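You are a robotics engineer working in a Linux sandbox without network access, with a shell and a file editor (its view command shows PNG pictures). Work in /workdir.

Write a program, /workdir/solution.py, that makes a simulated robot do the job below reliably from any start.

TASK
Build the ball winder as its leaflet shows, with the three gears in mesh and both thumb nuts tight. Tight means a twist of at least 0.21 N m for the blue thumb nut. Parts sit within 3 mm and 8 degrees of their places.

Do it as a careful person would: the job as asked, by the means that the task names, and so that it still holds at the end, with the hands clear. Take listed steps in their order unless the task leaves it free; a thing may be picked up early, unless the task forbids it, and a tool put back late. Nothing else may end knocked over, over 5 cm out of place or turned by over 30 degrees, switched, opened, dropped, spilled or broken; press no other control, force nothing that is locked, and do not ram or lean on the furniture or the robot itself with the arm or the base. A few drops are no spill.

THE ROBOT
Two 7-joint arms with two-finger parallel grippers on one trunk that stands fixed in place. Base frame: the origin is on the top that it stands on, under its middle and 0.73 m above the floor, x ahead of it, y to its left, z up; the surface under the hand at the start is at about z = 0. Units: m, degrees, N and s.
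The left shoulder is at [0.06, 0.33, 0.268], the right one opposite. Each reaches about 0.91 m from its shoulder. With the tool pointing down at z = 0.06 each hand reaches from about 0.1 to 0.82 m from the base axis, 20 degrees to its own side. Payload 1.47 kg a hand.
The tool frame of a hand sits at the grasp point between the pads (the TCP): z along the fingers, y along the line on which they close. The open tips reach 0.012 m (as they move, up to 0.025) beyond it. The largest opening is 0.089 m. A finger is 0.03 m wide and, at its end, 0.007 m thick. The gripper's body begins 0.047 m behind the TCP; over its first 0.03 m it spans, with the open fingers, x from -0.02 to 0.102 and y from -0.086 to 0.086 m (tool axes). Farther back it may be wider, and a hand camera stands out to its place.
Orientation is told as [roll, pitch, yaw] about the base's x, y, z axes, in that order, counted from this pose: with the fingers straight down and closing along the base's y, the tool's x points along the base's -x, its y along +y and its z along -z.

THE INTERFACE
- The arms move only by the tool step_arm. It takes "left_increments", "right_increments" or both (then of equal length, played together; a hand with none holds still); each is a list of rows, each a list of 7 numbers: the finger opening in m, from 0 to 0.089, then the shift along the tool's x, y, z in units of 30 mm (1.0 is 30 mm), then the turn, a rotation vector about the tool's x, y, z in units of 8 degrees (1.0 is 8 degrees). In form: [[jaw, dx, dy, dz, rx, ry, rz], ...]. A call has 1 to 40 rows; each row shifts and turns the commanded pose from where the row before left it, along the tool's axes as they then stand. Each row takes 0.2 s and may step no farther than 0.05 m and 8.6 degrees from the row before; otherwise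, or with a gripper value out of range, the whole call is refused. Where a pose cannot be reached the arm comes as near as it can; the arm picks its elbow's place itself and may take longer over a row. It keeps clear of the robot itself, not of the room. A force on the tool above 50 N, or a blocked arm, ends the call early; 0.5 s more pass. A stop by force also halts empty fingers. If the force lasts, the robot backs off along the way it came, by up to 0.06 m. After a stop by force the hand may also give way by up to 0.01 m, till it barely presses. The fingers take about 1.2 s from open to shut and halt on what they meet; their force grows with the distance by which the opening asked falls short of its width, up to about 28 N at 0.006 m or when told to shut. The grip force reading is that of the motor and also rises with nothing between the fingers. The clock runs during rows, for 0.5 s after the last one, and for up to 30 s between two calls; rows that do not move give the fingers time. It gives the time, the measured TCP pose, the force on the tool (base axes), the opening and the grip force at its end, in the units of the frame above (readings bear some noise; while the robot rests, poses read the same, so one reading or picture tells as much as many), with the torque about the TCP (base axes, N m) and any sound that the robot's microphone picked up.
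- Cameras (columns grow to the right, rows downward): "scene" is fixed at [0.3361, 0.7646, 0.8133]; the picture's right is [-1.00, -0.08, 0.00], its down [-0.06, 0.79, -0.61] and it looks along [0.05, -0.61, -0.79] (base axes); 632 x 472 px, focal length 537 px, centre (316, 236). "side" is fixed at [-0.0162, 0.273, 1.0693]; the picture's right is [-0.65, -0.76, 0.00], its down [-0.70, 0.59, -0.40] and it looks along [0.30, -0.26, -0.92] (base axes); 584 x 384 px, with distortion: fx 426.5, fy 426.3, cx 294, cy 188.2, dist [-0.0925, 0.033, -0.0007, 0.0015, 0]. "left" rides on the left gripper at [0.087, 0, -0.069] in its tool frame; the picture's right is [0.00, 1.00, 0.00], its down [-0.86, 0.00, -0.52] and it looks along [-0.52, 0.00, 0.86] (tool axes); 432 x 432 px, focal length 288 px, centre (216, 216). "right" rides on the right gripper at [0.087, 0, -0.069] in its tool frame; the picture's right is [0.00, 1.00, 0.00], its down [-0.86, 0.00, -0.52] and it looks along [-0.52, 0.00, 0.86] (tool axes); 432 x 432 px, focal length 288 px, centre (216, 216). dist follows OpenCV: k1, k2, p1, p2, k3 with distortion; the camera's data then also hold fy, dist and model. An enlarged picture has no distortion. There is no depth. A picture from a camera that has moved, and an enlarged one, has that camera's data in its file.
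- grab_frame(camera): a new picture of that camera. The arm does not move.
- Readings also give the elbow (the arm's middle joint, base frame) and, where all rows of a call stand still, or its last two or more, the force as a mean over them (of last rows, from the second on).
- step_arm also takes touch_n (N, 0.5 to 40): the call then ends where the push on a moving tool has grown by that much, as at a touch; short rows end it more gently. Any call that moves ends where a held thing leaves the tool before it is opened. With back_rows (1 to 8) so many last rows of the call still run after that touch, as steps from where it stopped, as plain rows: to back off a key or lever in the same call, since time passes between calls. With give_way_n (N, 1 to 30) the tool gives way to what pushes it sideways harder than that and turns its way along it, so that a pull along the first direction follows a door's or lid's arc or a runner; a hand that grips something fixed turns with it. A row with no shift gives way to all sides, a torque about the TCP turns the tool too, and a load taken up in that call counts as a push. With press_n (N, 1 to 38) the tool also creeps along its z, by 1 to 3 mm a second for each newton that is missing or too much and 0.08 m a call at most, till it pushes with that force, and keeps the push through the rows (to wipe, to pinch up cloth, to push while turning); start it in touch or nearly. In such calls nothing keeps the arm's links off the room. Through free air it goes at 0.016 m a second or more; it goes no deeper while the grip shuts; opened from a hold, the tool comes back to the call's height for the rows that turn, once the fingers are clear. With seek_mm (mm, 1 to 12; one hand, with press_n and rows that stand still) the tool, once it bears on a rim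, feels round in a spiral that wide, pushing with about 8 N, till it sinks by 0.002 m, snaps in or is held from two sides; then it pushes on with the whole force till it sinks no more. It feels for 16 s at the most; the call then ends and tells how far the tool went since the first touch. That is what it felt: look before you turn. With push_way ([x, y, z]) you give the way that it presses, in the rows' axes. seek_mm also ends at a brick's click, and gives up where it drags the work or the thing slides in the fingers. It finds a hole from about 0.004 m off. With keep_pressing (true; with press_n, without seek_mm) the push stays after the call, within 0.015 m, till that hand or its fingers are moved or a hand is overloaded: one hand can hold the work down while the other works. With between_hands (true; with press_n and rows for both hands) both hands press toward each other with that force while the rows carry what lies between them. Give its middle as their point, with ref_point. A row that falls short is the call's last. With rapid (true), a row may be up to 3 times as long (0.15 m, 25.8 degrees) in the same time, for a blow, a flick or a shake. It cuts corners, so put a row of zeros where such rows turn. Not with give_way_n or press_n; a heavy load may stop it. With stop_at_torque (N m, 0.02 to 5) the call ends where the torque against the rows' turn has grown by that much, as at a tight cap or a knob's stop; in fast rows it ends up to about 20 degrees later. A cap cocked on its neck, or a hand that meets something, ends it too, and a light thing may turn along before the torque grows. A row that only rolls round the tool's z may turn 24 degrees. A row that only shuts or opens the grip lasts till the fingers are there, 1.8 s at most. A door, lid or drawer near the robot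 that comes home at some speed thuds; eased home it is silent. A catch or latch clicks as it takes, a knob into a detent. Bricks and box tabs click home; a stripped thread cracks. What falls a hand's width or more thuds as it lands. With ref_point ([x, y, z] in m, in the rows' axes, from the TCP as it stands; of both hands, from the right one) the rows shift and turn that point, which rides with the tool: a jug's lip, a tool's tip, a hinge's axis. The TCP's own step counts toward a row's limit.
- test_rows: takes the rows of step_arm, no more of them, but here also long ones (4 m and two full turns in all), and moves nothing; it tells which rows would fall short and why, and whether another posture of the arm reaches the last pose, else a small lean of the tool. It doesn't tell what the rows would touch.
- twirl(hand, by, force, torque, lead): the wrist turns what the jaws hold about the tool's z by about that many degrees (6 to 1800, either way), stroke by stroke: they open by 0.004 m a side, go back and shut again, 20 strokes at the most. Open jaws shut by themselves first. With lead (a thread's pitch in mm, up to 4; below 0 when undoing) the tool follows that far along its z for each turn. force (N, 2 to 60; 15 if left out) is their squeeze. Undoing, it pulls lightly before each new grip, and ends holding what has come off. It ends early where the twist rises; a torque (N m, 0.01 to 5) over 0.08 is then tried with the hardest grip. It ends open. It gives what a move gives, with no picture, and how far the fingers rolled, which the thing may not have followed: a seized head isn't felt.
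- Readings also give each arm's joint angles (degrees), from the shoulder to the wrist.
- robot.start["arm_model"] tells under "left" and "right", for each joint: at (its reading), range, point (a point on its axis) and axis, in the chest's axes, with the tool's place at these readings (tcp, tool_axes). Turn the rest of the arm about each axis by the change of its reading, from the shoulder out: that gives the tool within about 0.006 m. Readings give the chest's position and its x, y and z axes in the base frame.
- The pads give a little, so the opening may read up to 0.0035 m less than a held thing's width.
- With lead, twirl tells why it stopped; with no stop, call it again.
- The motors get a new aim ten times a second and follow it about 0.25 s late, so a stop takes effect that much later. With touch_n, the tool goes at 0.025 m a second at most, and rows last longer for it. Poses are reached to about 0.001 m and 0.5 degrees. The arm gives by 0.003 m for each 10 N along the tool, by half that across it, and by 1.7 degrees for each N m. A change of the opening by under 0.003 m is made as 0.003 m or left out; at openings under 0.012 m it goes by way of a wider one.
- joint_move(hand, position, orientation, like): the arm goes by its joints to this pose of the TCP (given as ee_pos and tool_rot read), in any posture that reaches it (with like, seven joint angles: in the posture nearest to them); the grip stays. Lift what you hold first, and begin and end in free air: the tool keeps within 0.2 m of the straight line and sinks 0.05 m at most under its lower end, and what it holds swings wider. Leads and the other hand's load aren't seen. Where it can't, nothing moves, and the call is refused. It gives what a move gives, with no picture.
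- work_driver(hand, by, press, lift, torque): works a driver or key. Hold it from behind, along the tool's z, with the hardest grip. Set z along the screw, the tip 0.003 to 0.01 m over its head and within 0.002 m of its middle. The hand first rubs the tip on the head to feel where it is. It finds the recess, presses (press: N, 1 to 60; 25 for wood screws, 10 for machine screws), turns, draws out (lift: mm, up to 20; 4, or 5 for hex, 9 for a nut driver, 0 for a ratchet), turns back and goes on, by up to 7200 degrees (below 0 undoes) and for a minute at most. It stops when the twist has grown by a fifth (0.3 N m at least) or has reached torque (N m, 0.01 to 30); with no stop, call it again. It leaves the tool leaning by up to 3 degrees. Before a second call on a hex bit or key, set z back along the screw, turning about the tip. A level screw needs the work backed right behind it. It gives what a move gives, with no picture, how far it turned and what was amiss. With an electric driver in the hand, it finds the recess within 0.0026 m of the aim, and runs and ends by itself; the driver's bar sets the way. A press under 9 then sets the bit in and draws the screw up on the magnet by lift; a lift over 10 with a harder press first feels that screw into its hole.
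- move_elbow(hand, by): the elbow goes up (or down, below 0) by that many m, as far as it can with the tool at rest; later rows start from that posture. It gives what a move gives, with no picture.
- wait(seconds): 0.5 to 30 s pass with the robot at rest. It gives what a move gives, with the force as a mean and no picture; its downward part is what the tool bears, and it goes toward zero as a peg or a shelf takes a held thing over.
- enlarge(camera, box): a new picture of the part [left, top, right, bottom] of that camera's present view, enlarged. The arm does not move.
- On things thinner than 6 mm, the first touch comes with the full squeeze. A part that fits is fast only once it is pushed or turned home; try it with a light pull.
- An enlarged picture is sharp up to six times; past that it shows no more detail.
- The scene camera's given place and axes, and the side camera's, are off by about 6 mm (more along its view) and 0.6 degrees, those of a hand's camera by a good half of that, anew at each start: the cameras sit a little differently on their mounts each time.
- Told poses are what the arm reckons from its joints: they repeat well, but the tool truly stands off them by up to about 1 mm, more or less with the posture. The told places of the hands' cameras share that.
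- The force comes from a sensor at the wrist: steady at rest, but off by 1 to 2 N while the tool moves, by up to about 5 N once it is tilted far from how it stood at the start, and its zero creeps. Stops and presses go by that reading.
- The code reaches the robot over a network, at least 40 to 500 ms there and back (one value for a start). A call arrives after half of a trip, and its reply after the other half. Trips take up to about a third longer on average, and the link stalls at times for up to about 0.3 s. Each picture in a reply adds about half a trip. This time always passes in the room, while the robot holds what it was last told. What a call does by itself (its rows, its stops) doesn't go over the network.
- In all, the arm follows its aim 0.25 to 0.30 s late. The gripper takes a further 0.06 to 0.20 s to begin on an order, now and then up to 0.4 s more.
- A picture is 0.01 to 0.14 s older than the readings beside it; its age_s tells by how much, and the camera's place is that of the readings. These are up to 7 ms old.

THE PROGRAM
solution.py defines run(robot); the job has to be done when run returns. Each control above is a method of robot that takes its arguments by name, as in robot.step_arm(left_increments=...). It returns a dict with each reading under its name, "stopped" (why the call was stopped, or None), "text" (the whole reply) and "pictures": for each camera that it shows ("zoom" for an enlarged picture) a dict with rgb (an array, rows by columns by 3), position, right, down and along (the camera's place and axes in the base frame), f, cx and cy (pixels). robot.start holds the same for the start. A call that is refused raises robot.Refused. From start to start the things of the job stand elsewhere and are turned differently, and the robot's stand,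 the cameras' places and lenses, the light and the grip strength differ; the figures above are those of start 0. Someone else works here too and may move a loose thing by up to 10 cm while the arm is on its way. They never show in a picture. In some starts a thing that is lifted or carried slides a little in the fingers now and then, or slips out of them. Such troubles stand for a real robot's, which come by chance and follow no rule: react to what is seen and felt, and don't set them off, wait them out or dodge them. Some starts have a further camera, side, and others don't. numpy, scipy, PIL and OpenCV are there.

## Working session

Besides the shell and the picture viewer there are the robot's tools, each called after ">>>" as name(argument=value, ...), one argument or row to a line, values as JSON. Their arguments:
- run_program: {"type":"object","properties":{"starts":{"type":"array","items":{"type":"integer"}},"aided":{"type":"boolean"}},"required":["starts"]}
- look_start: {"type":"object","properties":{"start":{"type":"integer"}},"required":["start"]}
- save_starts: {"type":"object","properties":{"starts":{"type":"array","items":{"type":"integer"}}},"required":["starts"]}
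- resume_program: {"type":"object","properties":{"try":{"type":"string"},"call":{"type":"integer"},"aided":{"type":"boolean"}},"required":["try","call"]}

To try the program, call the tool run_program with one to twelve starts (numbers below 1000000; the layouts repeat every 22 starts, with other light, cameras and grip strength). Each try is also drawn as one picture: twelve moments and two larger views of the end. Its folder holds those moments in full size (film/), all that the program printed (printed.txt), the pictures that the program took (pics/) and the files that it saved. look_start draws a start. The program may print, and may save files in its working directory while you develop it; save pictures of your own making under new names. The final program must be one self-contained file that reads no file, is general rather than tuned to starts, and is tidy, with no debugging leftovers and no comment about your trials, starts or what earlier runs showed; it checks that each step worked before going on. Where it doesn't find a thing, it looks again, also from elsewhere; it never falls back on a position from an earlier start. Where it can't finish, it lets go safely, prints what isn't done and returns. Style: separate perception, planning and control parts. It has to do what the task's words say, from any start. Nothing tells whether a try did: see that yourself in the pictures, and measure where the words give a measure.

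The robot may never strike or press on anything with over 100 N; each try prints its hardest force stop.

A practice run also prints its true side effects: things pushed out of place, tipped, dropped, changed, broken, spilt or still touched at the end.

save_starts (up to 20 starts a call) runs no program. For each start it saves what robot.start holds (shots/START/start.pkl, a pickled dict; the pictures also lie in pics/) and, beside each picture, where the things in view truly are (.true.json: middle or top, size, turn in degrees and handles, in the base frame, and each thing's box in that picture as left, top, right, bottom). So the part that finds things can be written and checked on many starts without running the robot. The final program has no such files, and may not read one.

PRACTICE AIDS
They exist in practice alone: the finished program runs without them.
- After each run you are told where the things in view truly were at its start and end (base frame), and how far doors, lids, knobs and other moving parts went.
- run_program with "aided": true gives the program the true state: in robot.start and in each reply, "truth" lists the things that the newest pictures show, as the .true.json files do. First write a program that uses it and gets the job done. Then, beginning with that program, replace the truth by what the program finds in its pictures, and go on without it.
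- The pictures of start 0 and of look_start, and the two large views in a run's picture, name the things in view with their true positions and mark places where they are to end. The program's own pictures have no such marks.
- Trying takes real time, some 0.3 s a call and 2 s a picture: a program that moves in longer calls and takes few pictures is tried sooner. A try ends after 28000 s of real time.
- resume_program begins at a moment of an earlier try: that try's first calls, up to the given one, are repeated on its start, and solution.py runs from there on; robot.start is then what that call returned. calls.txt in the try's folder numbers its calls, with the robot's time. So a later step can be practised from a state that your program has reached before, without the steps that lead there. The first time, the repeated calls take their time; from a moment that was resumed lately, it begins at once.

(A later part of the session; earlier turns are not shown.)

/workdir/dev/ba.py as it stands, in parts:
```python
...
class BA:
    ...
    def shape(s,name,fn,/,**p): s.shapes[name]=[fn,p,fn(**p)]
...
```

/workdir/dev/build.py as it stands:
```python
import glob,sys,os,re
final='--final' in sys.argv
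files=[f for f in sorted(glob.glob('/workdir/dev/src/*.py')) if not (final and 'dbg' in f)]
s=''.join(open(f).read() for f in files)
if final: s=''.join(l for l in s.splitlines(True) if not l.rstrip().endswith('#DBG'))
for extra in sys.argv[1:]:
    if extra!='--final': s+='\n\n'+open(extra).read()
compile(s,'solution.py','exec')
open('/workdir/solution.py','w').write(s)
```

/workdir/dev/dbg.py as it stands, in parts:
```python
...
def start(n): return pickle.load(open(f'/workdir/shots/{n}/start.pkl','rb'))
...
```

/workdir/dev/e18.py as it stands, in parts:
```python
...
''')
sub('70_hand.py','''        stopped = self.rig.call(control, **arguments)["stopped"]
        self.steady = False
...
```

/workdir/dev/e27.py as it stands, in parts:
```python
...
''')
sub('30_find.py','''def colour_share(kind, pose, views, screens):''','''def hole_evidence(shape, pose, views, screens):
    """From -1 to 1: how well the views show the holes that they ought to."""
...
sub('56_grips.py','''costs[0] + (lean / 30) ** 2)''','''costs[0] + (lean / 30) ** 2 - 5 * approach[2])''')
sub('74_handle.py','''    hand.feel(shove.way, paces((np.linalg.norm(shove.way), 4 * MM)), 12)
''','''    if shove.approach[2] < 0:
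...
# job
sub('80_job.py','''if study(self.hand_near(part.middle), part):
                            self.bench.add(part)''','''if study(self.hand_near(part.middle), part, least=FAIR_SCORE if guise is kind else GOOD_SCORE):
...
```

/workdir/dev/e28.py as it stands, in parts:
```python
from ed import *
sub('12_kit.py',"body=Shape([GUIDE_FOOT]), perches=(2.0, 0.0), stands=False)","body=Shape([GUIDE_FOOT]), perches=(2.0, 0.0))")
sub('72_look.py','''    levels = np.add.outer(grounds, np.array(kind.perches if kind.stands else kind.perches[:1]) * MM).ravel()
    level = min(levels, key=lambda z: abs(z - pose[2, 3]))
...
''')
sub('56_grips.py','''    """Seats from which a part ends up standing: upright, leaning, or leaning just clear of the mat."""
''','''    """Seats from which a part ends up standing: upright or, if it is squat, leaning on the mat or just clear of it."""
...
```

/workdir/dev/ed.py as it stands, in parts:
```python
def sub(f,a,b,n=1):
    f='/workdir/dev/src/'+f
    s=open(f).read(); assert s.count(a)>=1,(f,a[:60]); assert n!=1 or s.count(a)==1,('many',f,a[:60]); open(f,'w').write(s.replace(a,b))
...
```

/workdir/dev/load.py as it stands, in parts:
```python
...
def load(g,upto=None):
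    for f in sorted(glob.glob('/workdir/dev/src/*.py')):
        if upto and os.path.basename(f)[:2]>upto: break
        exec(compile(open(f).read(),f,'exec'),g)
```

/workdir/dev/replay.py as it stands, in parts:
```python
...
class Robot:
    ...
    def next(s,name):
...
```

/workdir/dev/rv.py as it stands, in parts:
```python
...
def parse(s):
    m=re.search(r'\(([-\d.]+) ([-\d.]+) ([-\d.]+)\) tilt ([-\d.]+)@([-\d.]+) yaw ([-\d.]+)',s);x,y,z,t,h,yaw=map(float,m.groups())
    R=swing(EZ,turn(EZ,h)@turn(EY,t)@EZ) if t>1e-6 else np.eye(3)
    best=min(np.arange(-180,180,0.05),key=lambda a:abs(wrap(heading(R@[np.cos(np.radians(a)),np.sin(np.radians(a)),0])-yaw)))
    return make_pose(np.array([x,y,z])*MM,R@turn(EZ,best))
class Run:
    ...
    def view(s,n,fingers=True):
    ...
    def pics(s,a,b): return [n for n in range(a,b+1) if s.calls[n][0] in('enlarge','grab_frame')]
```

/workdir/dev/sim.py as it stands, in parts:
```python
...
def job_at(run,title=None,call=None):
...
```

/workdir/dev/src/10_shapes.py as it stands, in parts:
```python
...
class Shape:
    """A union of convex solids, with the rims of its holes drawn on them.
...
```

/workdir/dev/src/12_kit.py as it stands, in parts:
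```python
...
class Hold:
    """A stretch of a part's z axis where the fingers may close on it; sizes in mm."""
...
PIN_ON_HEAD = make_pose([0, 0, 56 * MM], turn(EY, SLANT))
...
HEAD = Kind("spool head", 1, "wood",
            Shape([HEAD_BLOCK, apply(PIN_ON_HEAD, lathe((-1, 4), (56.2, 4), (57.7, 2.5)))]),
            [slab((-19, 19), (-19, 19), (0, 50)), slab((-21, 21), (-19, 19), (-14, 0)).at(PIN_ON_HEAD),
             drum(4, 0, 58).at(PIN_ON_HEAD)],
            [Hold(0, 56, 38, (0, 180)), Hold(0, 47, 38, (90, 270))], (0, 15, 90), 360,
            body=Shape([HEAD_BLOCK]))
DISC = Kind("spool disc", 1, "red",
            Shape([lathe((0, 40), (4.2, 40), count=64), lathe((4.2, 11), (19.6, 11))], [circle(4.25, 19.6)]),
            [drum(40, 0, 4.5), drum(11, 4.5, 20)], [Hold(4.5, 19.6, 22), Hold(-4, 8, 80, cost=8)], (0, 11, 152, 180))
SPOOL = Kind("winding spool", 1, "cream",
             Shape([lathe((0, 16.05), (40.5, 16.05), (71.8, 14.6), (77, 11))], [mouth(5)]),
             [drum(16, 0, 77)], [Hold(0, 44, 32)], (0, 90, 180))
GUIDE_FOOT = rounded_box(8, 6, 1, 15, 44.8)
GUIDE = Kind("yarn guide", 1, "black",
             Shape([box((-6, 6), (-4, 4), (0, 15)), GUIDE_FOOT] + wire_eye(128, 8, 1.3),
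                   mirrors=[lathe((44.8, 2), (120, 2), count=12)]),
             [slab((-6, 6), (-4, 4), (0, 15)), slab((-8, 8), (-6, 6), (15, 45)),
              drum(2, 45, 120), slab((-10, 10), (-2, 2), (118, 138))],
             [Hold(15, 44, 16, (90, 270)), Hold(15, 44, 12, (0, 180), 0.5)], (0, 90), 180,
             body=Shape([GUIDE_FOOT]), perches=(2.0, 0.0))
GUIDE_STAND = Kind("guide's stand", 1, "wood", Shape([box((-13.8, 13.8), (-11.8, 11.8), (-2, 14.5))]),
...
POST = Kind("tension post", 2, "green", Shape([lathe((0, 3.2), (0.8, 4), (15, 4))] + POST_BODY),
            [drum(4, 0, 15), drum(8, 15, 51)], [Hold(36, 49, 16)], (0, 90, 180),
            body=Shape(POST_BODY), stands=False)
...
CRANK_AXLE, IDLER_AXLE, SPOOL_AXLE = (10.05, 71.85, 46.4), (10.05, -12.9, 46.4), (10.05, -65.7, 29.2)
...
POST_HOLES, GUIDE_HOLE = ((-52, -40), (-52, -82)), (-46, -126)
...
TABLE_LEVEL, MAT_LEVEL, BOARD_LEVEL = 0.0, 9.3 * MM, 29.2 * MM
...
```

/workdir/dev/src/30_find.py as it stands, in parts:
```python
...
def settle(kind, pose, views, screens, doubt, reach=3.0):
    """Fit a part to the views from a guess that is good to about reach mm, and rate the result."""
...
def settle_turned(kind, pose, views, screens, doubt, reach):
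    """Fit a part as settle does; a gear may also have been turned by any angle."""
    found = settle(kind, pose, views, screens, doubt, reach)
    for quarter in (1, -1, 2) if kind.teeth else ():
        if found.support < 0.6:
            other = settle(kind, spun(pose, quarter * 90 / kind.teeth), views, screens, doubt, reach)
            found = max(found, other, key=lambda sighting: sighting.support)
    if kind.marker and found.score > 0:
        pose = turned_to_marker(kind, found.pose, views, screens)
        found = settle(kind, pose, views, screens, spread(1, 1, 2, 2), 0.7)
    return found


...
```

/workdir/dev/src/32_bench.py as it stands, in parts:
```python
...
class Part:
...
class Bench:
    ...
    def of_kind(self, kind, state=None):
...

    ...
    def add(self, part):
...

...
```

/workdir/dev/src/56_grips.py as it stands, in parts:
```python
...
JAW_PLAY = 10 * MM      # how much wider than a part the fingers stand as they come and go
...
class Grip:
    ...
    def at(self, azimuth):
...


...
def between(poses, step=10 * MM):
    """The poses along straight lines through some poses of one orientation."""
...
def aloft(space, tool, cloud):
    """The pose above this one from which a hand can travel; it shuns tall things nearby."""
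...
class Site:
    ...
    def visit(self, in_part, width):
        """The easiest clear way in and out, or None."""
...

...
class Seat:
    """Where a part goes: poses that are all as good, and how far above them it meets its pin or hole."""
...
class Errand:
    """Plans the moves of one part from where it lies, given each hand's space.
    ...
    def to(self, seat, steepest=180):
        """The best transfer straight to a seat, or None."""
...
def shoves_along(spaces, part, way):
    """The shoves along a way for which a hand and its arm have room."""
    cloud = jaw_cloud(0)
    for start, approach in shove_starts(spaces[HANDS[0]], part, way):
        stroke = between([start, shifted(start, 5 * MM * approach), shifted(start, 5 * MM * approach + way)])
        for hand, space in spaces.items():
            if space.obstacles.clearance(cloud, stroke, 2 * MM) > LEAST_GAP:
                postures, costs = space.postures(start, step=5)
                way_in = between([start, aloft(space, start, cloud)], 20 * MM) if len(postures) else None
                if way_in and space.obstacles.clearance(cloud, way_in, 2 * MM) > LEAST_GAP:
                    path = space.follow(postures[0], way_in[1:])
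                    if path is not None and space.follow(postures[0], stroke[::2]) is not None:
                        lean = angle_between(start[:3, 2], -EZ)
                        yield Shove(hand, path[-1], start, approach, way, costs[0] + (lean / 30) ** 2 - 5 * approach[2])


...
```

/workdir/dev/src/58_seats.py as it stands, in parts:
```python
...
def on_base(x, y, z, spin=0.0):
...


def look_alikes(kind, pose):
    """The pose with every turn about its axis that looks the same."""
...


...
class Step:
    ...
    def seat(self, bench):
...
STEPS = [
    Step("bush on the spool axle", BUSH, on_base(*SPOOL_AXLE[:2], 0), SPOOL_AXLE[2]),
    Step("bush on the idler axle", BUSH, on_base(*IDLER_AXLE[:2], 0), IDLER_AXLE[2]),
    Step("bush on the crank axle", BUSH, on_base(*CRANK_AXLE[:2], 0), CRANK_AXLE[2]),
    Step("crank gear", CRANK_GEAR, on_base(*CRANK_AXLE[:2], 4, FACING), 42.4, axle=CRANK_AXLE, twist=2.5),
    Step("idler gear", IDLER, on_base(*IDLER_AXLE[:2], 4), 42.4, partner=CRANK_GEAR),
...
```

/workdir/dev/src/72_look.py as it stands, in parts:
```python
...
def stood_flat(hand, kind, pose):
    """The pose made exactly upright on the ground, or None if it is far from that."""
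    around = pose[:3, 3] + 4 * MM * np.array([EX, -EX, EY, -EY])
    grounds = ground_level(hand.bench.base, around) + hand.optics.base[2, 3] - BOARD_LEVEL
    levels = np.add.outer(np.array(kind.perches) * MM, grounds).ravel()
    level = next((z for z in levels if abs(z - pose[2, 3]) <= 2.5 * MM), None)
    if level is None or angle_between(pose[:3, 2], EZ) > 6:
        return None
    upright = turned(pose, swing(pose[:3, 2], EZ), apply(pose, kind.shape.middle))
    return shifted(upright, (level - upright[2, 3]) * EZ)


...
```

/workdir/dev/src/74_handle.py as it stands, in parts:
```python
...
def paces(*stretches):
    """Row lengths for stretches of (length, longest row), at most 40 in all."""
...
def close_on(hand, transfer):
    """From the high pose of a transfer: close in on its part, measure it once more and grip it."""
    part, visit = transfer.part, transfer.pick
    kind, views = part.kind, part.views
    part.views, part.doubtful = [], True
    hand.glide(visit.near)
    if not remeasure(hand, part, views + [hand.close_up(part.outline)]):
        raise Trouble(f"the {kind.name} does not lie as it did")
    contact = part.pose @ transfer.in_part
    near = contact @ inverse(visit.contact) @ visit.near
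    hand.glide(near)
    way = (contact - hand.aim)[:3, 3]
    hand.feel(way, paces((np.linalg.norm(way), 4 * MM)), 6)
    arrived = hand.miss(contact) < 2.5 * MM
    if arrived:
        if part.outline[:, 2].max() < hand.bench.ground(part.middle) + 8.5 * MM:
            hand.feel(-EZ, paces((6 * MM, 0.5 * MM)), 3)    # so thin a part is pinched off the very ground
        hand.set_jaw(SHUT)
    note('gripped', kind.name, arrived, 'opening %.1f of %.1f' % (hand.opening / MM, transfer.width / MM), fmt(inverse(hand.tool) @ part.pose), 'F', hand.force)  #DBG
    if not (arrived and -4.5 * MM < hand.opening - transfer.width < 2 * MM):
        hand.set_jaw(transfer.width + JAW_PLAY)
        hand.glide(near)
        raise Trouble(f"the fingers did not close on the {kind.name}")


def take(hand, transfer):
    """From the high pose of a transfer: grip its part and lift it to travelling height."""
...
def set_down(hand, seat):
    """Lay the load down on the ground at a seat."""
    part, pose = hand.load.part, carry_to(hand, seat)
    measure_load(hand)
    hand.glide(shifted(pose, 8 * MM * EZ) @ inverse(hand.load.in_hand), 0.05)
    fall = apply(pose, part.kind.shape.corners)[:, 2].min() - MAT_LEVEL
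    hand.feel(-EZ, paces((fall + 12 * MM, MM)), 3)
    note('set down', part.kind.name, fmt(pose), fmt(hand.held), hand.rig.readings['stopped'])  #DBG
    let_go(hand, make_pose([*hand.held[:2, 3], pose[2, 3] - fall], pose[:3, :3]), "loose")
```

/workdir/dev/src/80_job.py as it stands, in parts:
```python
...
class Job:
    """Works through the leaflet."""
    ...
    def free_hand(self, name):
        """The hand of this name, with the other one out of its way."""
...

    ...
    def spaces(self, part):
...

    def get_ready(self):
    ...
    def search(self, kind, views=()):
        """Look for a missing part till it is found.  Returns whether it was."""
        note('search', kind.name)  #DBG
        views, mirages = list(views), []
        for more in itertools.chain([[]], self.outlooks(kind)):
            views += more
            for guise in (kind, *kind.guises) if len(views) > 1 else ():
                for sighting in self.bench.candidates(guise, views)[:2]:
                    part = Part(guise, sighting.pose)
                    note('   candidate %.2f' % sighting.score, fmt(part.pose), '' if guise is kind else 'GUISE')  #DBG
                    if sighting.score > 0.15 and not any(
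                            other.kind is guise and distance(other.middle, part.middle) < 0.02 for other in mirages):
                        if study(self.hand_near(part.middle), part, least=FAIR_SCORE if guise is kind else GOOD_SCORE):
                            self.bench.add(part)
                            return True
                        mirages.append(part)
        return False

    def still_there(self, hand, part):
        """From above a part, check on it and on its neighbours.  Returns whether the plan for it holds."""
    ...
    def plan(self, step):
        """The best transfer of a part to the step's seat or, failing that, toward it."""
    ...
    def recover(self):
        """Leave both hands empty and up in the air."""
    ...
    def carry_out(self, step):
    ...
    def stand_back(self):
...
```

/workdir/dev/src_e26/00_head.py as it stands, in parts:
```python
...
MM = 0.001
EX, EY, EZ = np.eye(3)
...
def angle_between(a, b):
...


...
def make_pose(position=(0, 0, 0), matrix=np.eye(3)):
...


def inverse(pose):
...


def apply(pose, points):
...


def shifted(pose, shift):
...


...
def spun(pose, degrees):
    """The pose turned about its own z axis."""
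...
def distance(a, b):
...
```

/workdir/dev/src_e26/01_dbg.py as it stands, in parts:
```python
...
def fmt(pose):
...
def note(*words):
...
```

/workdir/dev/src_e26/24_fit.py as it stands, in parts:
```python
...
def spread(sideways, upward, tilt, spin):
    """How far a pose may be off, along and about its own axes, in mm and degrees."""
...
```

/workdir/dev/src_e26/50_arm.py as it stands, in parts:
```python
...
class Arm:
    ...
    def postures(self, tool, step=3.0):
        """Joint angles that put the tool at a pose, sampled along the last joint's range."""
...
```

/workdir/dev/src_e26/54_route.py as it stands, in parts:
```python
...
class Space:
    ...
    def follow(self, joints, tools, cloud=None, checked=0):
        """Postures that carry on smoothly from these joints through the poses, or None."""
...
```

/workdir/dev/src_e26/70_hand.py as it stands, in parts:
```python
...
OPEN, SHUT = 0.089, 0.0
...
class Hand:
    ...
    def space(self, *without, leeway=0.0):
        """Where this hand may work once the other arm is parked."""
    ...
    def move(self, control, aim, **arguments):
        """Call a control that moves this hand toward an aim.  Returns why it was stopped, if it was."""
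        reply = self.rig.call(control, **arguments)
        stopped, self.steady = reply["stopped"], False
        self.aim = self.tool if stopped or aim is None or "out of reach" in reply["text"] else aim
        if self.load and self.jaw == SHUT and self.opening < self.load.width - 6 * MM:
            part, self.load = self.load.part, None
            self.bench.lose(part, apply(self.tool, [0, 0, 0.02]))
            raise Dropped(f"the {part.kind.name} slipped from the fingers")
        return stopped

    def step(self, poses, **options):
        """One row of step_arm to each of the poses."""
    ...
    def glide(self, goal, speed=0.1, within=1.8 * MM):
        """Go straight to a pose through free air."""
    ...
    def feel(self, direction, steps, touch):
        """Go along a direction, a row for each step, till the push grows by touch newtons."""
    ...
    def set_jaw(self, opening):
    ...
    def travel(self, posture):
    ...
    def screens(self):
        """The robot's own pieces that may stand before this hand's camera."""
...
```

View /workdir/dev/m.png

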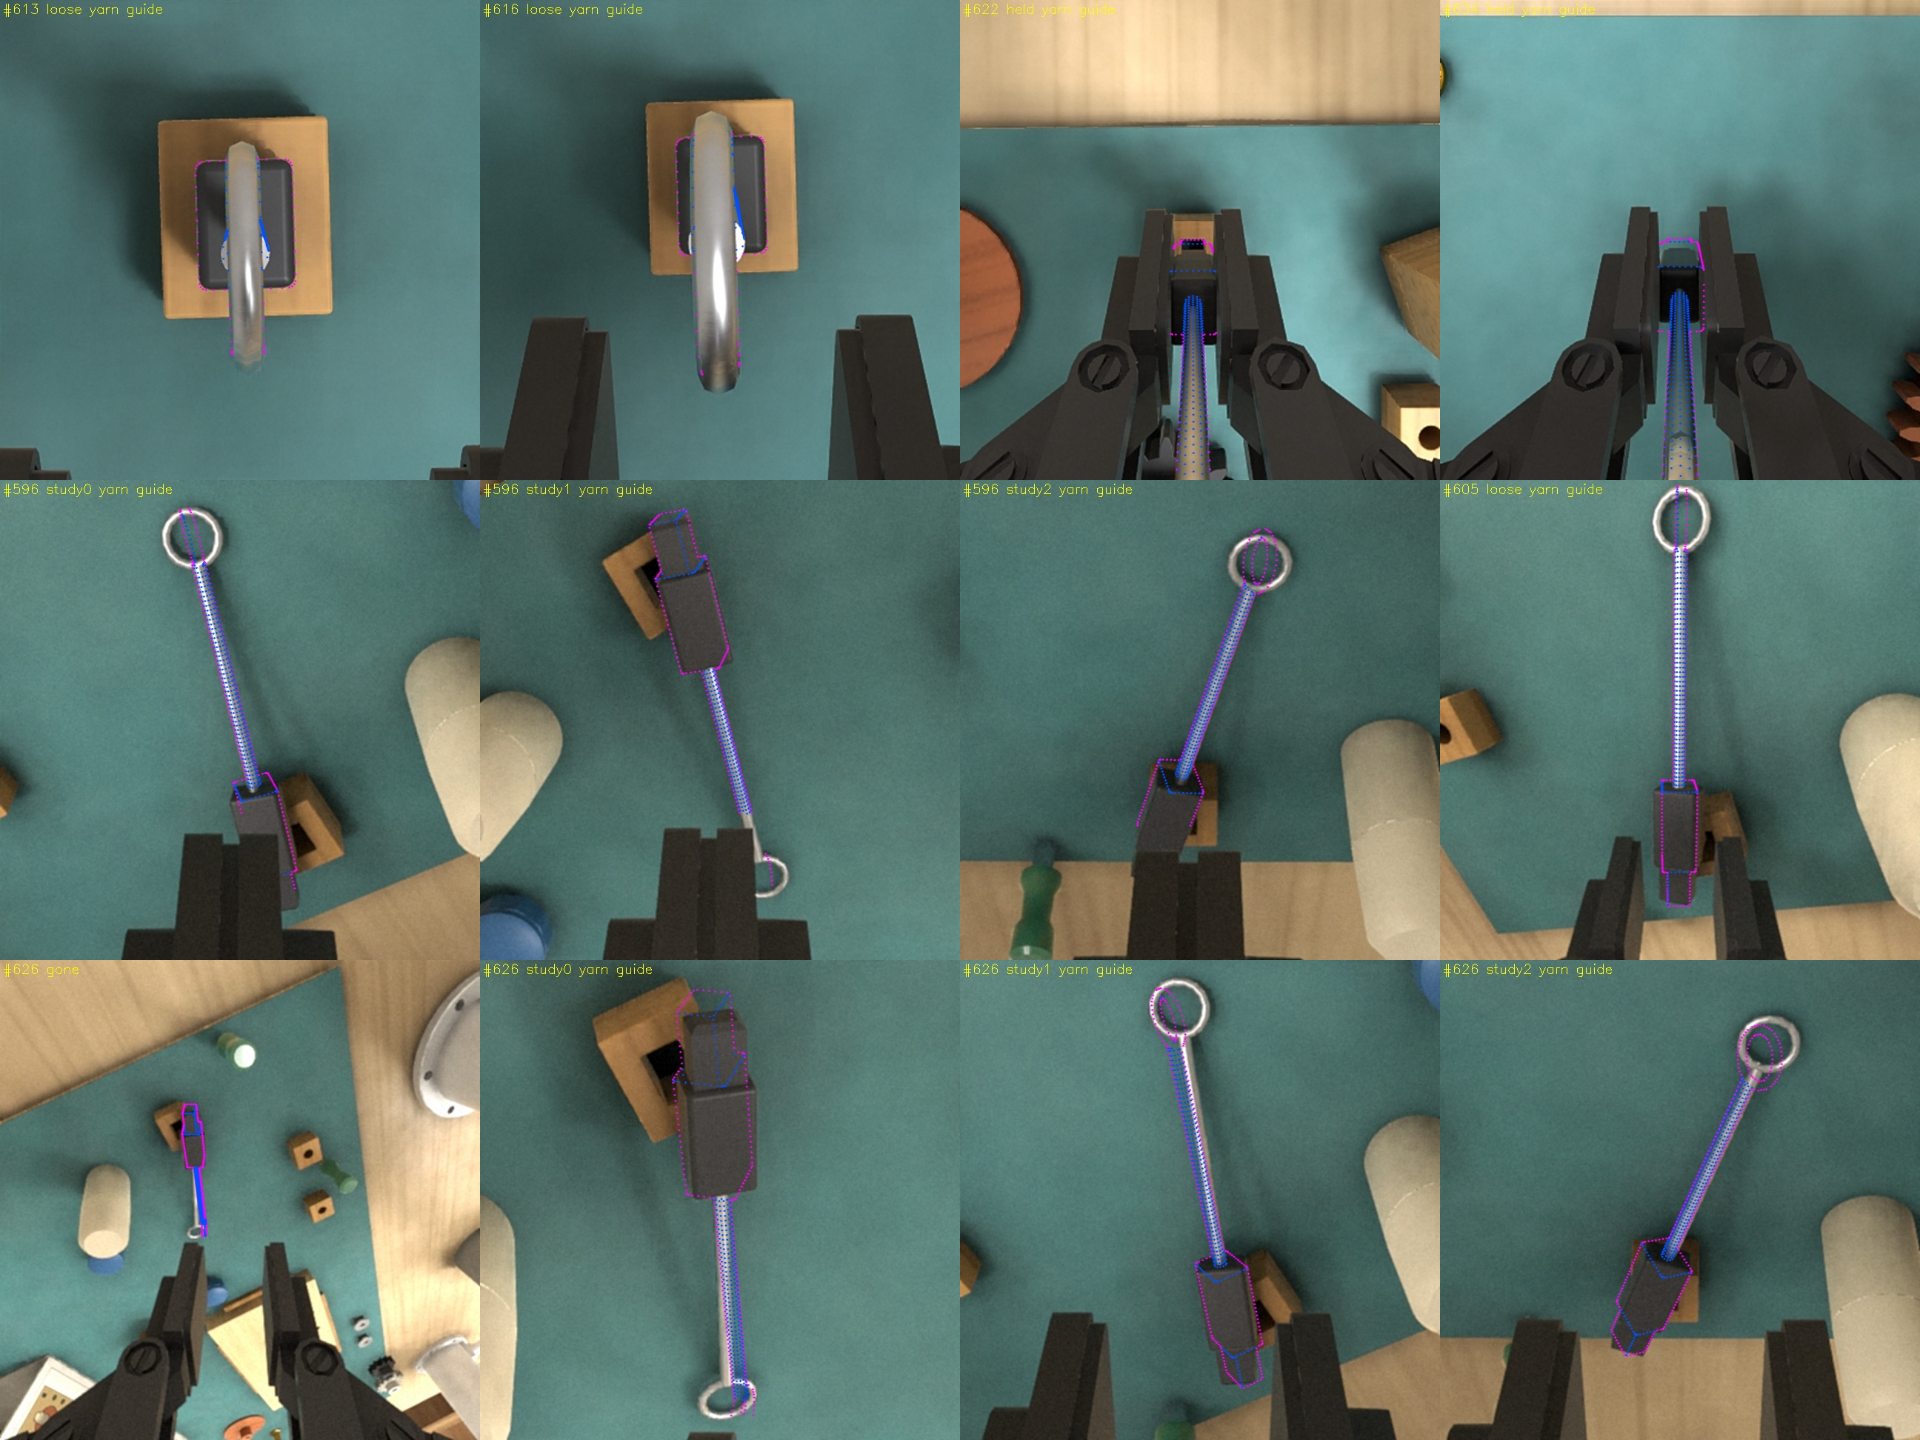

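```bash
cd /workdir/runs; awk -F'[# ]' '$2>=643 && $2<=800' 034_start4/notes.txt | cut -c1-175 | head -50;  awk -F'[# ]' '$2>=698 && $2<=720' 034_start4/trace.txt | cut -c1-200 | head -30; python3 - <<'EOF'
import cv2,glob,numpy as np
fs=sorted(glob.glob('034_start4/o06[5-9]*'))[:3]+sorted(glob.glob('034_start4/o07[2-9]*'))[:9]
ims=[cv2.resize(cv2.imread(f),(400,400)) for f in fs]
while len(ims)%4: ims.append(ims[0]*0)
cv2.imwrite('../dev/m.png',np.vstack([np.hstack(ims[i:i+4]) for i in range(0,len(ims),4)]))
EOF
```

```text
#643 INJECT drop (333.95 -440.48 159.74) tilt 0.50@79 yaw 89.5
#645 TROUBLE the yarn guide slipped from the fingers
#645 ===== yarn guide
#645 search yarn guide
#657    candidate 0.59 (373.62 -463.88 16.47) tilt 88.78@102 yaw 60.2 
#669 study yarn guide 3 score 0.79 support 0.71 (373.62 -463.88 16.47) tilt 88.78@102 yaw 60.2 -> (372.83 -464.82 16.83) tilt 89.41@100 yaw 64.1
#681 study yarn guide 3 score 0.79 support 0.71 (372.83 -464.82 16.83) tilt 89.41@100 yaw 64.1 -> (372.82 -464.59 16.82) tilt 89.53@100 yaw 50.5
#681 TROUBLE there is no way to take the yarn guide
#693 study yarn guide 3 score 0.78 support 0.69 (372.82 -464.59 16.82) tilt 89.53@100 yaw 50.5 -> (372.60 -464.20 17.10) tilt 89.74@100 yaw 48.4
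#693 SHOVE yarn guide left (322.75 -338.95 38.21) tilt 160.00@-45 yaw -149.1 [ 0.5  -0.87  0.  ] [27.50 -47.63 0.00]
#701    met (327.30 -346.40 38.00) tilt 159.94@-45 yaw -149.1 [-0.1 -0.3 -0.6] None
#702    shoved (353.60 -394.30 38.10) tilt 159.94@-45 yaw -149.1 [-0.1 -0.1 -0.4] None
#705 MISS [-25.55 4.65 -62.50]
#707 MISS [-22.45 4.65 -56.30]
#707 TROUBLE the left hand falls short of its goal
#709 MISS [-51.90 8.10 -50.81]
#711 MISS [-49.80 8.40 -49.01]
#711 RECOVER the left hand falls short of its goal
#714 MISS [-11.50 0.90 -8.66]
#716 MISS [-9.70 2.50 -6.86]
#716 RECOVER the left hand falls short of its goal
#717 search yarn guide
#733    candidate 0.73 (372.85 -467.60 15.50) tilt 88.21@88 yaw 54.6 
#747 study yarn guide 3 score 0.75 support 0.69 (372.85 -467.60 15.50) tilt 88.21@88 yaw 54.6 -> (373.24 -467.78 15.63) tilt 88.35@88 yaw 61.9
#747 plan yarn guide right STAGED cost 8.2 (-21.33 0.00 24.50) tilt 90.00@0 yaw 180.0
#756 remeasure yarn guide 4 score 0.75 0.77 support 0.68 0.65 (373.24 -467.78 15.63) tilt 88.35@88 yaw 61.9 -> (372.59 -468.16 15.86) tilt 88.70@87 yaw 49.5 OK
#759 remeasure yarn guide 5 score 0.76 0.80 support 0.68 0.71 (372.59 -468.16 15.86) tilt 88.70@87 yaw 49.5 -> (372.38 -468.18 15.85) tilt 88.79@87 yaw 60.9 OK
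#762 gripped yarn guide True opening 12.2 of 12.0 (24.43 0.71 21.37) tilt 90.10@-180 yaw 118.5 F [ 0.6 -0.4  0.2]
#765 in hand yarn guide support 0.68 (0.82 -0.16 0.39) tilt 0.10@92 yaw -0.0
#767 REFUSED joint_move it found no way there; nothing moved
#775 in hand yarn guide support 0.70 (0.20 -0.14 0.10) tilt 0.08@161 yaw -0.0
#777 set down yarn guide (295.82 -300.15 18.60) tilt 90.00@0 yaw 0.0 (295.42 -299.89 18.75) tilt 89.91@0 yaw 29.0 stopped in row 10 (right hand): the force on the tool changed
#780 plan yarn guide right direct cost 6.6 (-21.31 0.00 42.77) tilt 120.00@-0 yaw -0.0
#798 study yarn guide 3 score 0.77 support 0.71 (295.42 -299.89 18.60) tilt 90.00@0 yaw 0.0 -> (295.51 -300.35 16.23) tilt 89.18@-0 yaw -52.9
#798 plan yarn guide right direct cost 7.0 (-23.35 0.00 42.77) tilt 120.00@-0 yaw -0.0
#698 1133.1 joint_move left 0 {} [482.70 -61.00 264.80] [-13.3, 7.3, 113.3] F [-0.2, -0.2, -0.4] M [0.03, -0.04, 0.01] jaw 0.0 23.1 None 
#699 1135.0 joint_move left 0 {} [322.90 -274.90 181.30] [-19.4, -5.3, 30.8] F [0.2, -0.3, -0.1] M [0.05, 0.01, 0.02] jaw 0.0 22.8 None 
#700 1137.3 step_arm left 8 {} [323.30 -339.20 38.30] [-19.5, -5.2, 31.0] F [0.0, -0.5, -0.6] M [0.04, -0.05, 0.05] jaw 0.0 22.4 None 
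#701 1139.7 step_arm left 9 {'touch_n': 5} [327.30 -346.40 38.00] [-19.4, -5.2, 30.9] F [-0.1, -0.3, -0.6] M [0.01, -0.05, 0.01] jaw 0.0 21.9 None 
#702 1143.2 step_arm left 14 {'touch_n': 12} [353.60 -394.30 38.10] [-19.4, -5.2, 30.9] F [-0.1, -0.1, -0.4] M [0.0, -0.03, 0.02] jaw 0.0 22.8 None 
#703 1144.2 step_arm left 1 {} [351.90 -389.70 38.00] [-19.5, -5.2, 31.0] F [0.0, -0.3, -0.1] M [0.05, -0.02, 0.01] jaw 0.0 22.6 None 
#704 1145.9 step_arm left 8 {} [382.70 -393.40 119.00] [-19.4, -5.2, 31.0] F [-0.1, -0.2, -0.2] M [0.01, -0.06, 0.02] jaw 0.0 22.7 None 
#705 1147.1 wait left 0 {'seconds': 0.6} [382.70 -393.40 118.90] [-19.4, -5.2, 31.0] F [-0.1, -0.2, -0.2] M [0.03, -0.05, 0.02] jaw 0.0 23.2 None 
#706 1147.9 step_arm left 4 {} [385.50 -393.40 124.80] [-19.4, -5.2, 31.0] F [-0.2, -0.3, -0.1] M [0.03, -0.04, 0.02] jaw 0.0 22.8 None 
#707 1149.1 wait left 0 {'seconds': 0.6} [385.80 -393.40 125.10] [-19.4, -5.2, 31.0] F [-0.1, -0.4, -0.3] M [0.04, -0.03, 0.02] jaw 0.0 22.6 None 
#708 1150.8 step_arm left 4 {} [389.80 -393.40 130.60] [-19.4, -5.0, 30.9] F [0.2, -0.2, -0.3] M [0.02, -0.01, 0.0] jaw 0.0 22.9 None 
#709 1152.0 wait left 0 {'seconds': 0.6} [389.90 -393.30 130.60] [-19.4, -5.0, 30.9] F [0.0, -0.1, -0.4] M [0.0, -0.04, 0.0] jaw 0.0 22.6 None 
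#710 1152.9 step_arm left 4 {} [392.00 -393.00 132.40] [-19.5, -5.0, 30.9] F [0.1, -0.2, -0.5] M [0.0, -0.02, 0.0] jaw 0.0 22.3 None 
#711 1154.1 wait left 0 {'seconds': 0.6} [392.00 -393.00 132.40] [-19.5, -5.0, 30.9] F [0.0, -0.1, -0.6] M [-0.01, -0.04, 0.0] jaw 0.0 22.9 None 
#712 1155.4 step_arm left 2 {} [391.80 -362.70 133.10] [-19.5, -5.0, 30.9] F [0.2, 0.0, 0.0] M [0.01, 0.01, 0.0] jaw 0.0 22.7 None 
#713 1157.2 step_arm left 5 {} [444.60 -361.60 173.30] [-19.4, -4.9, 30.9] F [0.0, -0.3, -0.4] M [0.02, -0.04, 0.02] jaw 0.0 22.9 None 
#714 1158.4 wait left 0 {'seconds': 0.6} [444.50 -362.10 172.70] [-19.5, -5.0, 30.9] F [0.1, -0.4, -0.2] M [0.04, -0.02, 0.02] jaw 0.0 22.6 None 
#715 1159.4 step_arm left 1 {} [446.40 -360.40 174.30] [-19.4, -5.0, 30.9] F [-0.1, 0.4, -0.5] M [-0.06, -0.05, -0.01] jaw 0.0 23.0 None 
#716 1160.6 wait left 0 {'seconds': 0.6} [446.30 -360.50 174.50] [-19.4, -5.0, 30.9] F [0.1, -0.1, -0.5] M [0.0, -0.02, 0.0] jaw 0.0 23.2 None 
#717 1161.7 step_arm left 1 {} [447.50 -360.40 175.80] [-19.5, -5.0, 30.9] F [0.1, -0.1, -0.5] M [0.0, -0.02, 0.0] jaw 0.0 23.1 None 
#718 1163.7 joint_move left 0 {} [596.40 -133.60 310.40] [-7.9, 11.0, 108.4] F [0.2, -0.1, -0.1] M [0.02, 0.0, 0.0] jaw 0.0 22.7 None 
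#719 1166.5 joint_move left 0 {} [590.40 121.20 398.60] [2.3, 6.5, -170.7] F [-0.1, -0.4, -0.3] M [0.05, -0.02, 0.0] jaw 0.0 22.2 None 
#720 1168.7 joint_move left 0 {} [462.50 305.70 421.90] [-1.0, 3.1, -87.5] F [0.1, -0.3, -0.1] M [0.05, 0.02, -0.01] jaw 0.0 22.7 None 
```

View /workdir/dev/m.png

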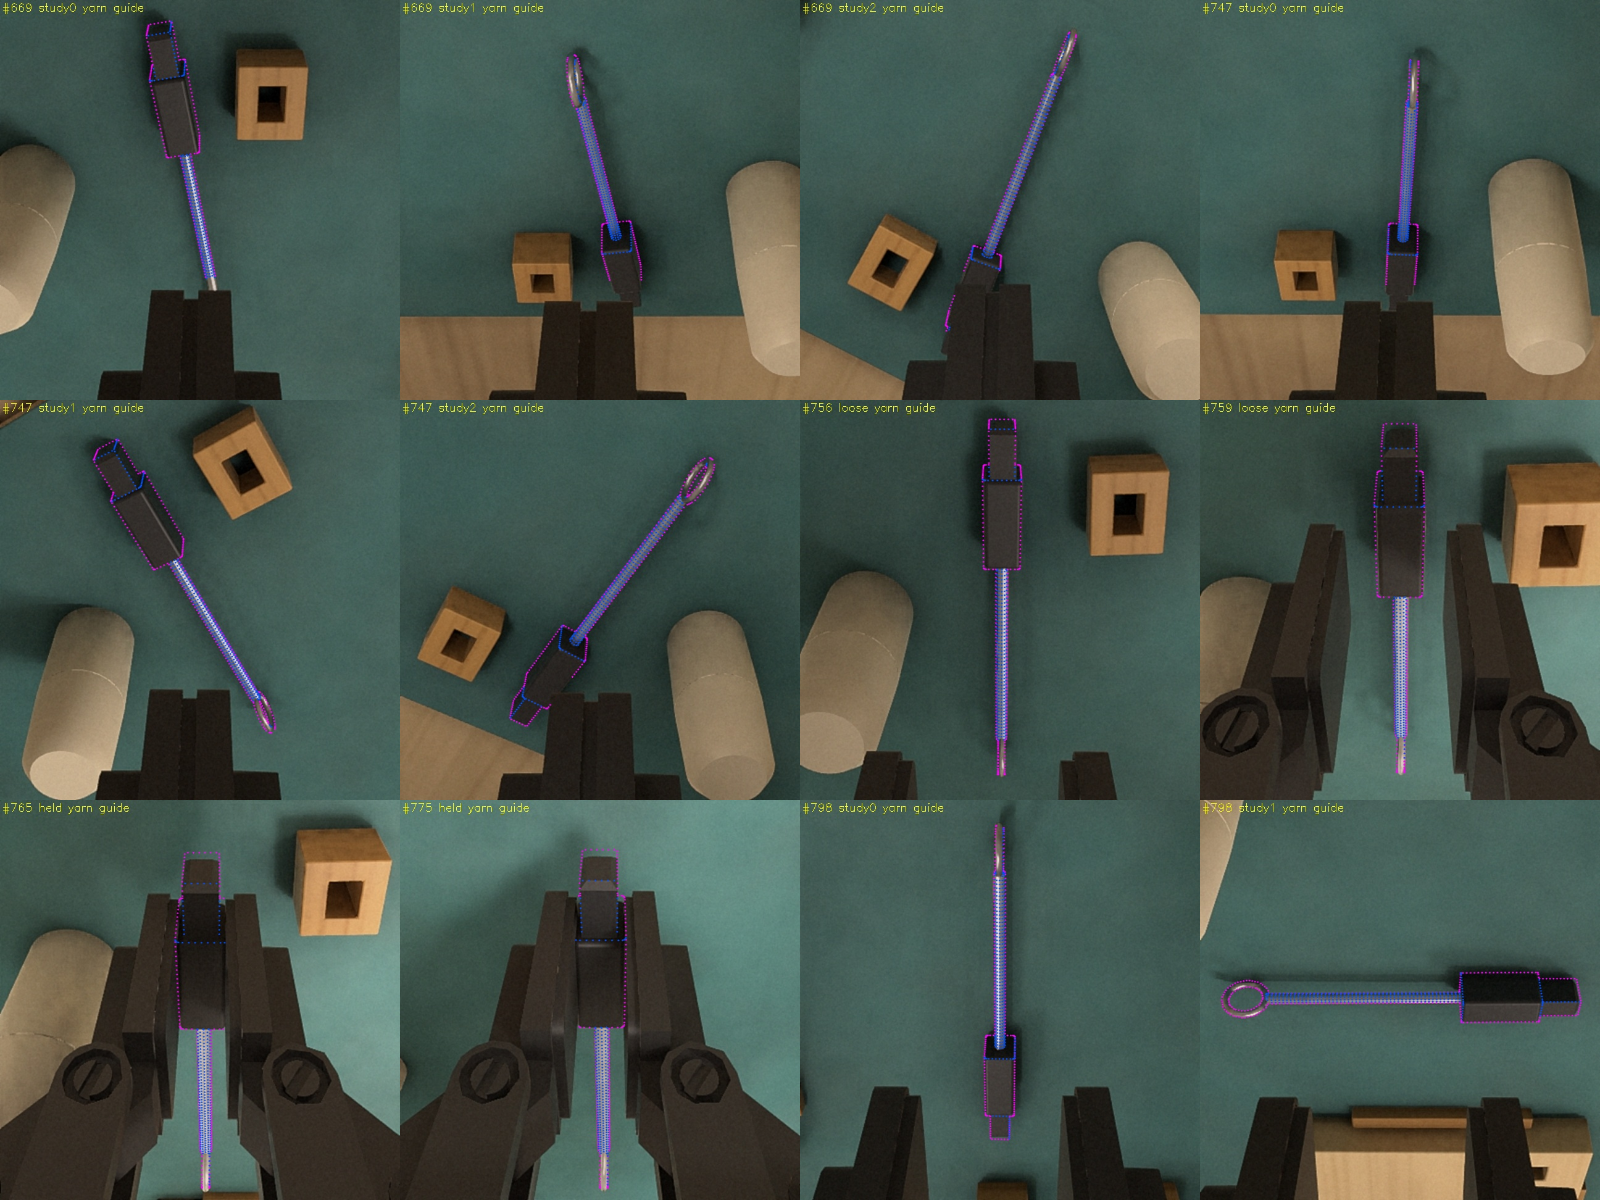

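```bash
cd /workdir/dev; grep -n "def fit_in_hand" -A28 src/30_find.py; cat > e29.py <<'EOF'
from ed import *
sub('12_kit.py','''             [Hold(15, 44, 16, (90, 270)), Hold(15, 44, 12, (0, 180), 0.5)], (0, 90), 180,
             body=Shape([GUIDE_FOOT]), perches=(2.0, 0.0))''','''             [Hold(15, 44, 16, (90, 270)), Hold(15, 44, 12, (0, 180), 0.5),
              Hold(47, 95, 4, tuple(range(0, 360, 30)), 3, spare=True)], (0, 90), 180,
             body=Shape([GUIDE_FOOT]), perches=(2.0,))''')
sub('72_look.py','''    levels = np.add.outer(np.array(kind.perches) * MM, grounds).ravel()
    level = next((z for z in levels if abs(z - pose[2, 3]) <= 2.5 * MM), None)
    if level is None or angle_between(pose[:3, 2], EZ) > 6:
        return None
''','''    level = min(np.add.outer(grounds, np.array(kind.perches) * MM).ravel(), key=lambda z: abs(z - pose[2, 3]))
    if angle_between(pose[:3, 2], EZ) > 6 or abs(level - pose[2, 3]) > 2.5 * MM:
        return None
''')
sub('30_find.py','''    """Fit a part as settle does; a gear may also have been turned by any angle."""
    found = settle(kind, pose, views, screens, doubt, reach)
    for quarter in (1, -1, 2) if kind.teeth else ():
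        if found.support < 0.6:
            other = settle(kind, spun(pose, quarter * 90 / kind.teeth), views, screens, doubt, reach)
            found = max(found, other, key=lambda sighting: sighting.support)
''','''    """Fit a part as settle does; a gear, or a guide that lies, may also have been turned by any angle."""
    found = settle(kind, pose, views, screens, doubt, reach)
    for quarter in (1, -1, 2) if kind.teeth else ():
        if found.support < 0.6:
            other = settle(kind, spun(pose, quarter * 90 / kind.teeth), views, screens, doubt, reach)
            found = max(found, other, key=lambda sighting: sighting.support)
    if kind is GUIDE and found.score > 0.1 and found.pose[2, 2] < 0.8:
        others = [settle(kind, spun(found.pose, roll), views, screens, doubt, reach) for roll in range(0, 180, 30)]
        found = max(found, *others, key=lambda sighting: sighting.support)
''')
sub('80_job.py','''                    if sighting.score > 0.15 and not any(
                            other.kind is guise and distance(other.middle, part.middle) < 0.02 for other in mirages):
''','''                    scores = [score for other, score in mirages
                              if other.kind is guise and distance(other.middle, part.middle) < 0.02]
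                    if sighting.score > max(scores, default=0.12) + 0.03:
''')
sub('80_job.py','mirages.append(part)','mirages.append((part, sighting.score))')
sub('74_handle.py','''    hand.glide(shifted(pose, 8 * MM * EZ) @ inverse(hand.load.in_hand), 0.05)
    fall = apply(pose, part.kind.shape.corners)[:, 2].min() - MAT_LEVEL
    hand.feel(-EZ, paces((fall + 12 * MM, MM)), 3)
''','''    hand.glide(shifted(pose, 26 * MM * EZ) @ inverse(hand.load.in_hand), 0.05)
    fall = apply(pose, part.kind.shape.corners)[:, 2].min() - MAT_LEVEL
    hand.feel(-EZ, paces((20 * MM, 2 * MM), (fall + 10 * MM, MM)), 3)
''')
sub('56_grips.py','''                    if path is not None and space.follow(postures[0], stroke[::2]) is not None:
''','''                    way_out = between([stroke[-1], aloft(space, stroke[-1], cloud)], 20 * MM)
                    if path is not None and space.follow(postures[0], stroke[::2] + way_out) is not None:
''')
sub('70_hand.py','''        if self.load and self.jaw == SHUT and self.opening < self.load.width - 6 * MM:
''','''        if self.load and self.jaw == SHUT and self.opening < max(self.load.width - 6 * MM, MM):
''')
sub('74_handle.py','''    if not (arrived and -4.5 * MM < hand.opening - transfer.width < 2 * MM):
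''','''    if not (arrived and max(transfer.width - 4.5 * MM, MM) < hand.opening < transfer.width + 2 * MM):
''')
EOF
python3 e29.py; python3 build.py; cat > t83.py <<'EOF'
from sim import *
import time
R=rv.Run('034_start50');job,cur=job_at('034_start50',call=120);b=job.bench
g=b.of_kind(GUIDE)[0];b.add(Part(GUIDE,g.pose));b.parts.remove(g);g=b.of_kind(GUIDE)[0]
for a,e,guess in ((583,596,'(322.43 -407.57 25.33) tilt 93.63@74 yaw -144.2'),(612,626,'(321.47 -404.90 36.95) tilt 101.33@73 yaw -164.1')):
    vs=[R.view(n) for n in R.pics(a,e)][-3:]
    t0=time.time()
    f=settle_turned(GUIDE,rv.parse(guess),vs,b.screens(g),spread(4,4,8,10),3)
    print(f.score,f.support,fmt(f.pose),f.pose[:3,0],time.time()-t0)
g.pose=f.pose
head = spun(b.base @ on_base(*SPOOL_AXLE[:2], 20.2), -90)
for kind, pose in ((HEAD, head), (DISC, head @ PIN_ON_HEAD), (SPOOL, head @ PIN_ON_HEAD @ on_base(0, 0, 19.6)),
                       (POST, b.base @ on_base(*POST_HOLES[0], -15)), (POST, b.base @ on_base(*POST_HOLES[1], -15))):
        b.perches += [block.at(pose) for block in kind.blocks]
t0=time.time();tr,direct=job.plan(STEPS[-1])
print('guide',direct,tr.hand,tr.width,fmt(tr.in_part),'->',fmt(tr.seat.poses[0]),'%.1f'%(time.time()-t0))
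EOF
timeout 500 python3 t83.py
```

```text
174:def fit_in_hand(kind, view, in_hand, depth, screens):
175-    """The pose of a part between the pads, or None if the view does not show it well enough.
176-
177-    The pads hold it at a depth along the fingers; it may have slid and turned a little.
178-    """
179-    pads, guess = view.tool @ make_pose(depth * EZ), view.tool @ in_hand
180-    doubt = np.array([1 * MM, 1 * MM, 2 * MM, *np.radians([0.7, 3, 1.5 if kind.period else 0.3])])
181-
182-    def fit_from(pose, slack=1):
183-        return Fit(kind.shape, pose, [view], slack * doubt, screens, pads, wobble=0)
184-
185-    def nearby(pose):
186-        return fit_from(pose).search(spread(2, 3, 0, 0)).refine(1, 1, 0.7, 0.5, 0.3)
187-
188-    def slid(pose):
189-        return nearby(fit_from(pose, 4).search(np.array([8 * MM, 0, 12 * MM, 0, 0.1, 0])).refine(2, 1.5, 1).pose)
190-
191-    def tipped(angle):
192-        return turned(guess, turn(pads[:3, 1], angle), pads[:3, 3])
193-
194-    spins = [spun(guess, a * 90 / kind.teeth) for a in (1, -1, 2)] if kind.teeth else []
195-    trials = ([(nearby, pose, 0.75) for pose in (*spins, tipped(4), tipped(-4))]
196-              + [(slid, pose, 0.58) for pose in (guess, *spins, *map(tipped, (10, -10, 20, -20, 35, -35)))])
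197-    best = nearby(guess)
198-    for method, pose, enough in trials:
199-        if best.support < enough:
200-            fit = method(pose)
201-            chance = 0.03 + 0.004 * angle_between(fit.pose[:3, 2], best.pose[:3, 2]) + 4 * MM / (fit.seen + MM)
202-            best = fit if fit.support > best.support + chance else best
0.7533251528887169 0.6709274747460175 (321.70 -405.02 39.78) tilt 102.84@73 yaw 164.22 [-0.96  0.27 -0.08] 6.309248447418213
0.6986738409123386 0.6459766745448332 (321.25 -402.97 39.29) tilt 102.03@69 yaw 159.66 [-0.94  0.35 -0.05] 10.002840757369995
guide False right 0.016 (0.00 21.41 42.83) tilt 120.00@-90 yaw -90.00 -> (484.00 189.99 9.30) tilt 0.00@0 yaw 0.00 14.1
```

```bash
cd /workdir/dev; cat > x_guide.py <<'EOF'
# dev only: lets the guide fall several times, to practise getting it into its hole from wherever it lands
def run(robot):
    job = Job(robot); b = job.bench
    job.get_ready()
    rng = np.random.default_rng(int(abs(sum(robot.start['left_joint angles'])) * 10) + 5)
    head = spun(b.base @ on_base(*SPOOL_AXLE[:2], 20.2), -90)
    for kind, pose in ((HEAD, head), (DISC, head @ PIN_ON_HEAD), (SPOOL, head @ PIN_ON_HEAD @ on_base(0, 0, 19.6)),
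                       (POST, b.base @ on_base(*POST_HOLES[0], -15)), (POST, b.base @ on_base(*POST_HOLES[1], -15))):
        b.perches += [block.at(pose) for block in kind.blocks]
    home = b.of_kind(GUIDE)[0].pose
    for round_ in range(3):
        try:
            part = b.of_kind(GUIDE)[0]; part.state = 'loose'
            tr = Errand(job.spaces(part), part).to(STEPS[-1].seat(b)); hand = job.free_hand(tr.hand)
            hand.travel(tr.pick.posture); hand.set_jaw(tr.width + JAW_PLAY)
            job.still_there(hand, part); take(hand, tr)
            if round_:
                spot = home[:3, 3] + [rng.uniform(-0.03, 0.03), rng.uniform(0, 0.03 if round_ == 1 else 0.15), 0]
                v = hand.visit(Seat(look_alikes(GUIDE, make_pose(spot + 0.09 * EZ, home[:3, :3])), 0.015, EZ))
                if v: hand.travel(v.posture)
            note('INJECT drop', fmt(hand.held))
            hand.jaw = hand.load.width + 35 * MM; hand.step([hand.aim] * 3); hand.set_jaw(SHUT)
        except Trouble as t:
            note('TROUBLE', t); job.recover()
        try:
            job.carry_out(STEPS[-1])
            print('guide in'); note('INJECT guide in')
        except Exception as t:
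            import traceback; note('CRASH', traceback.format_exc()); break
    job.stand_back()
EOF
python3 build.py x_guide.py
```

```text
(no output)
```

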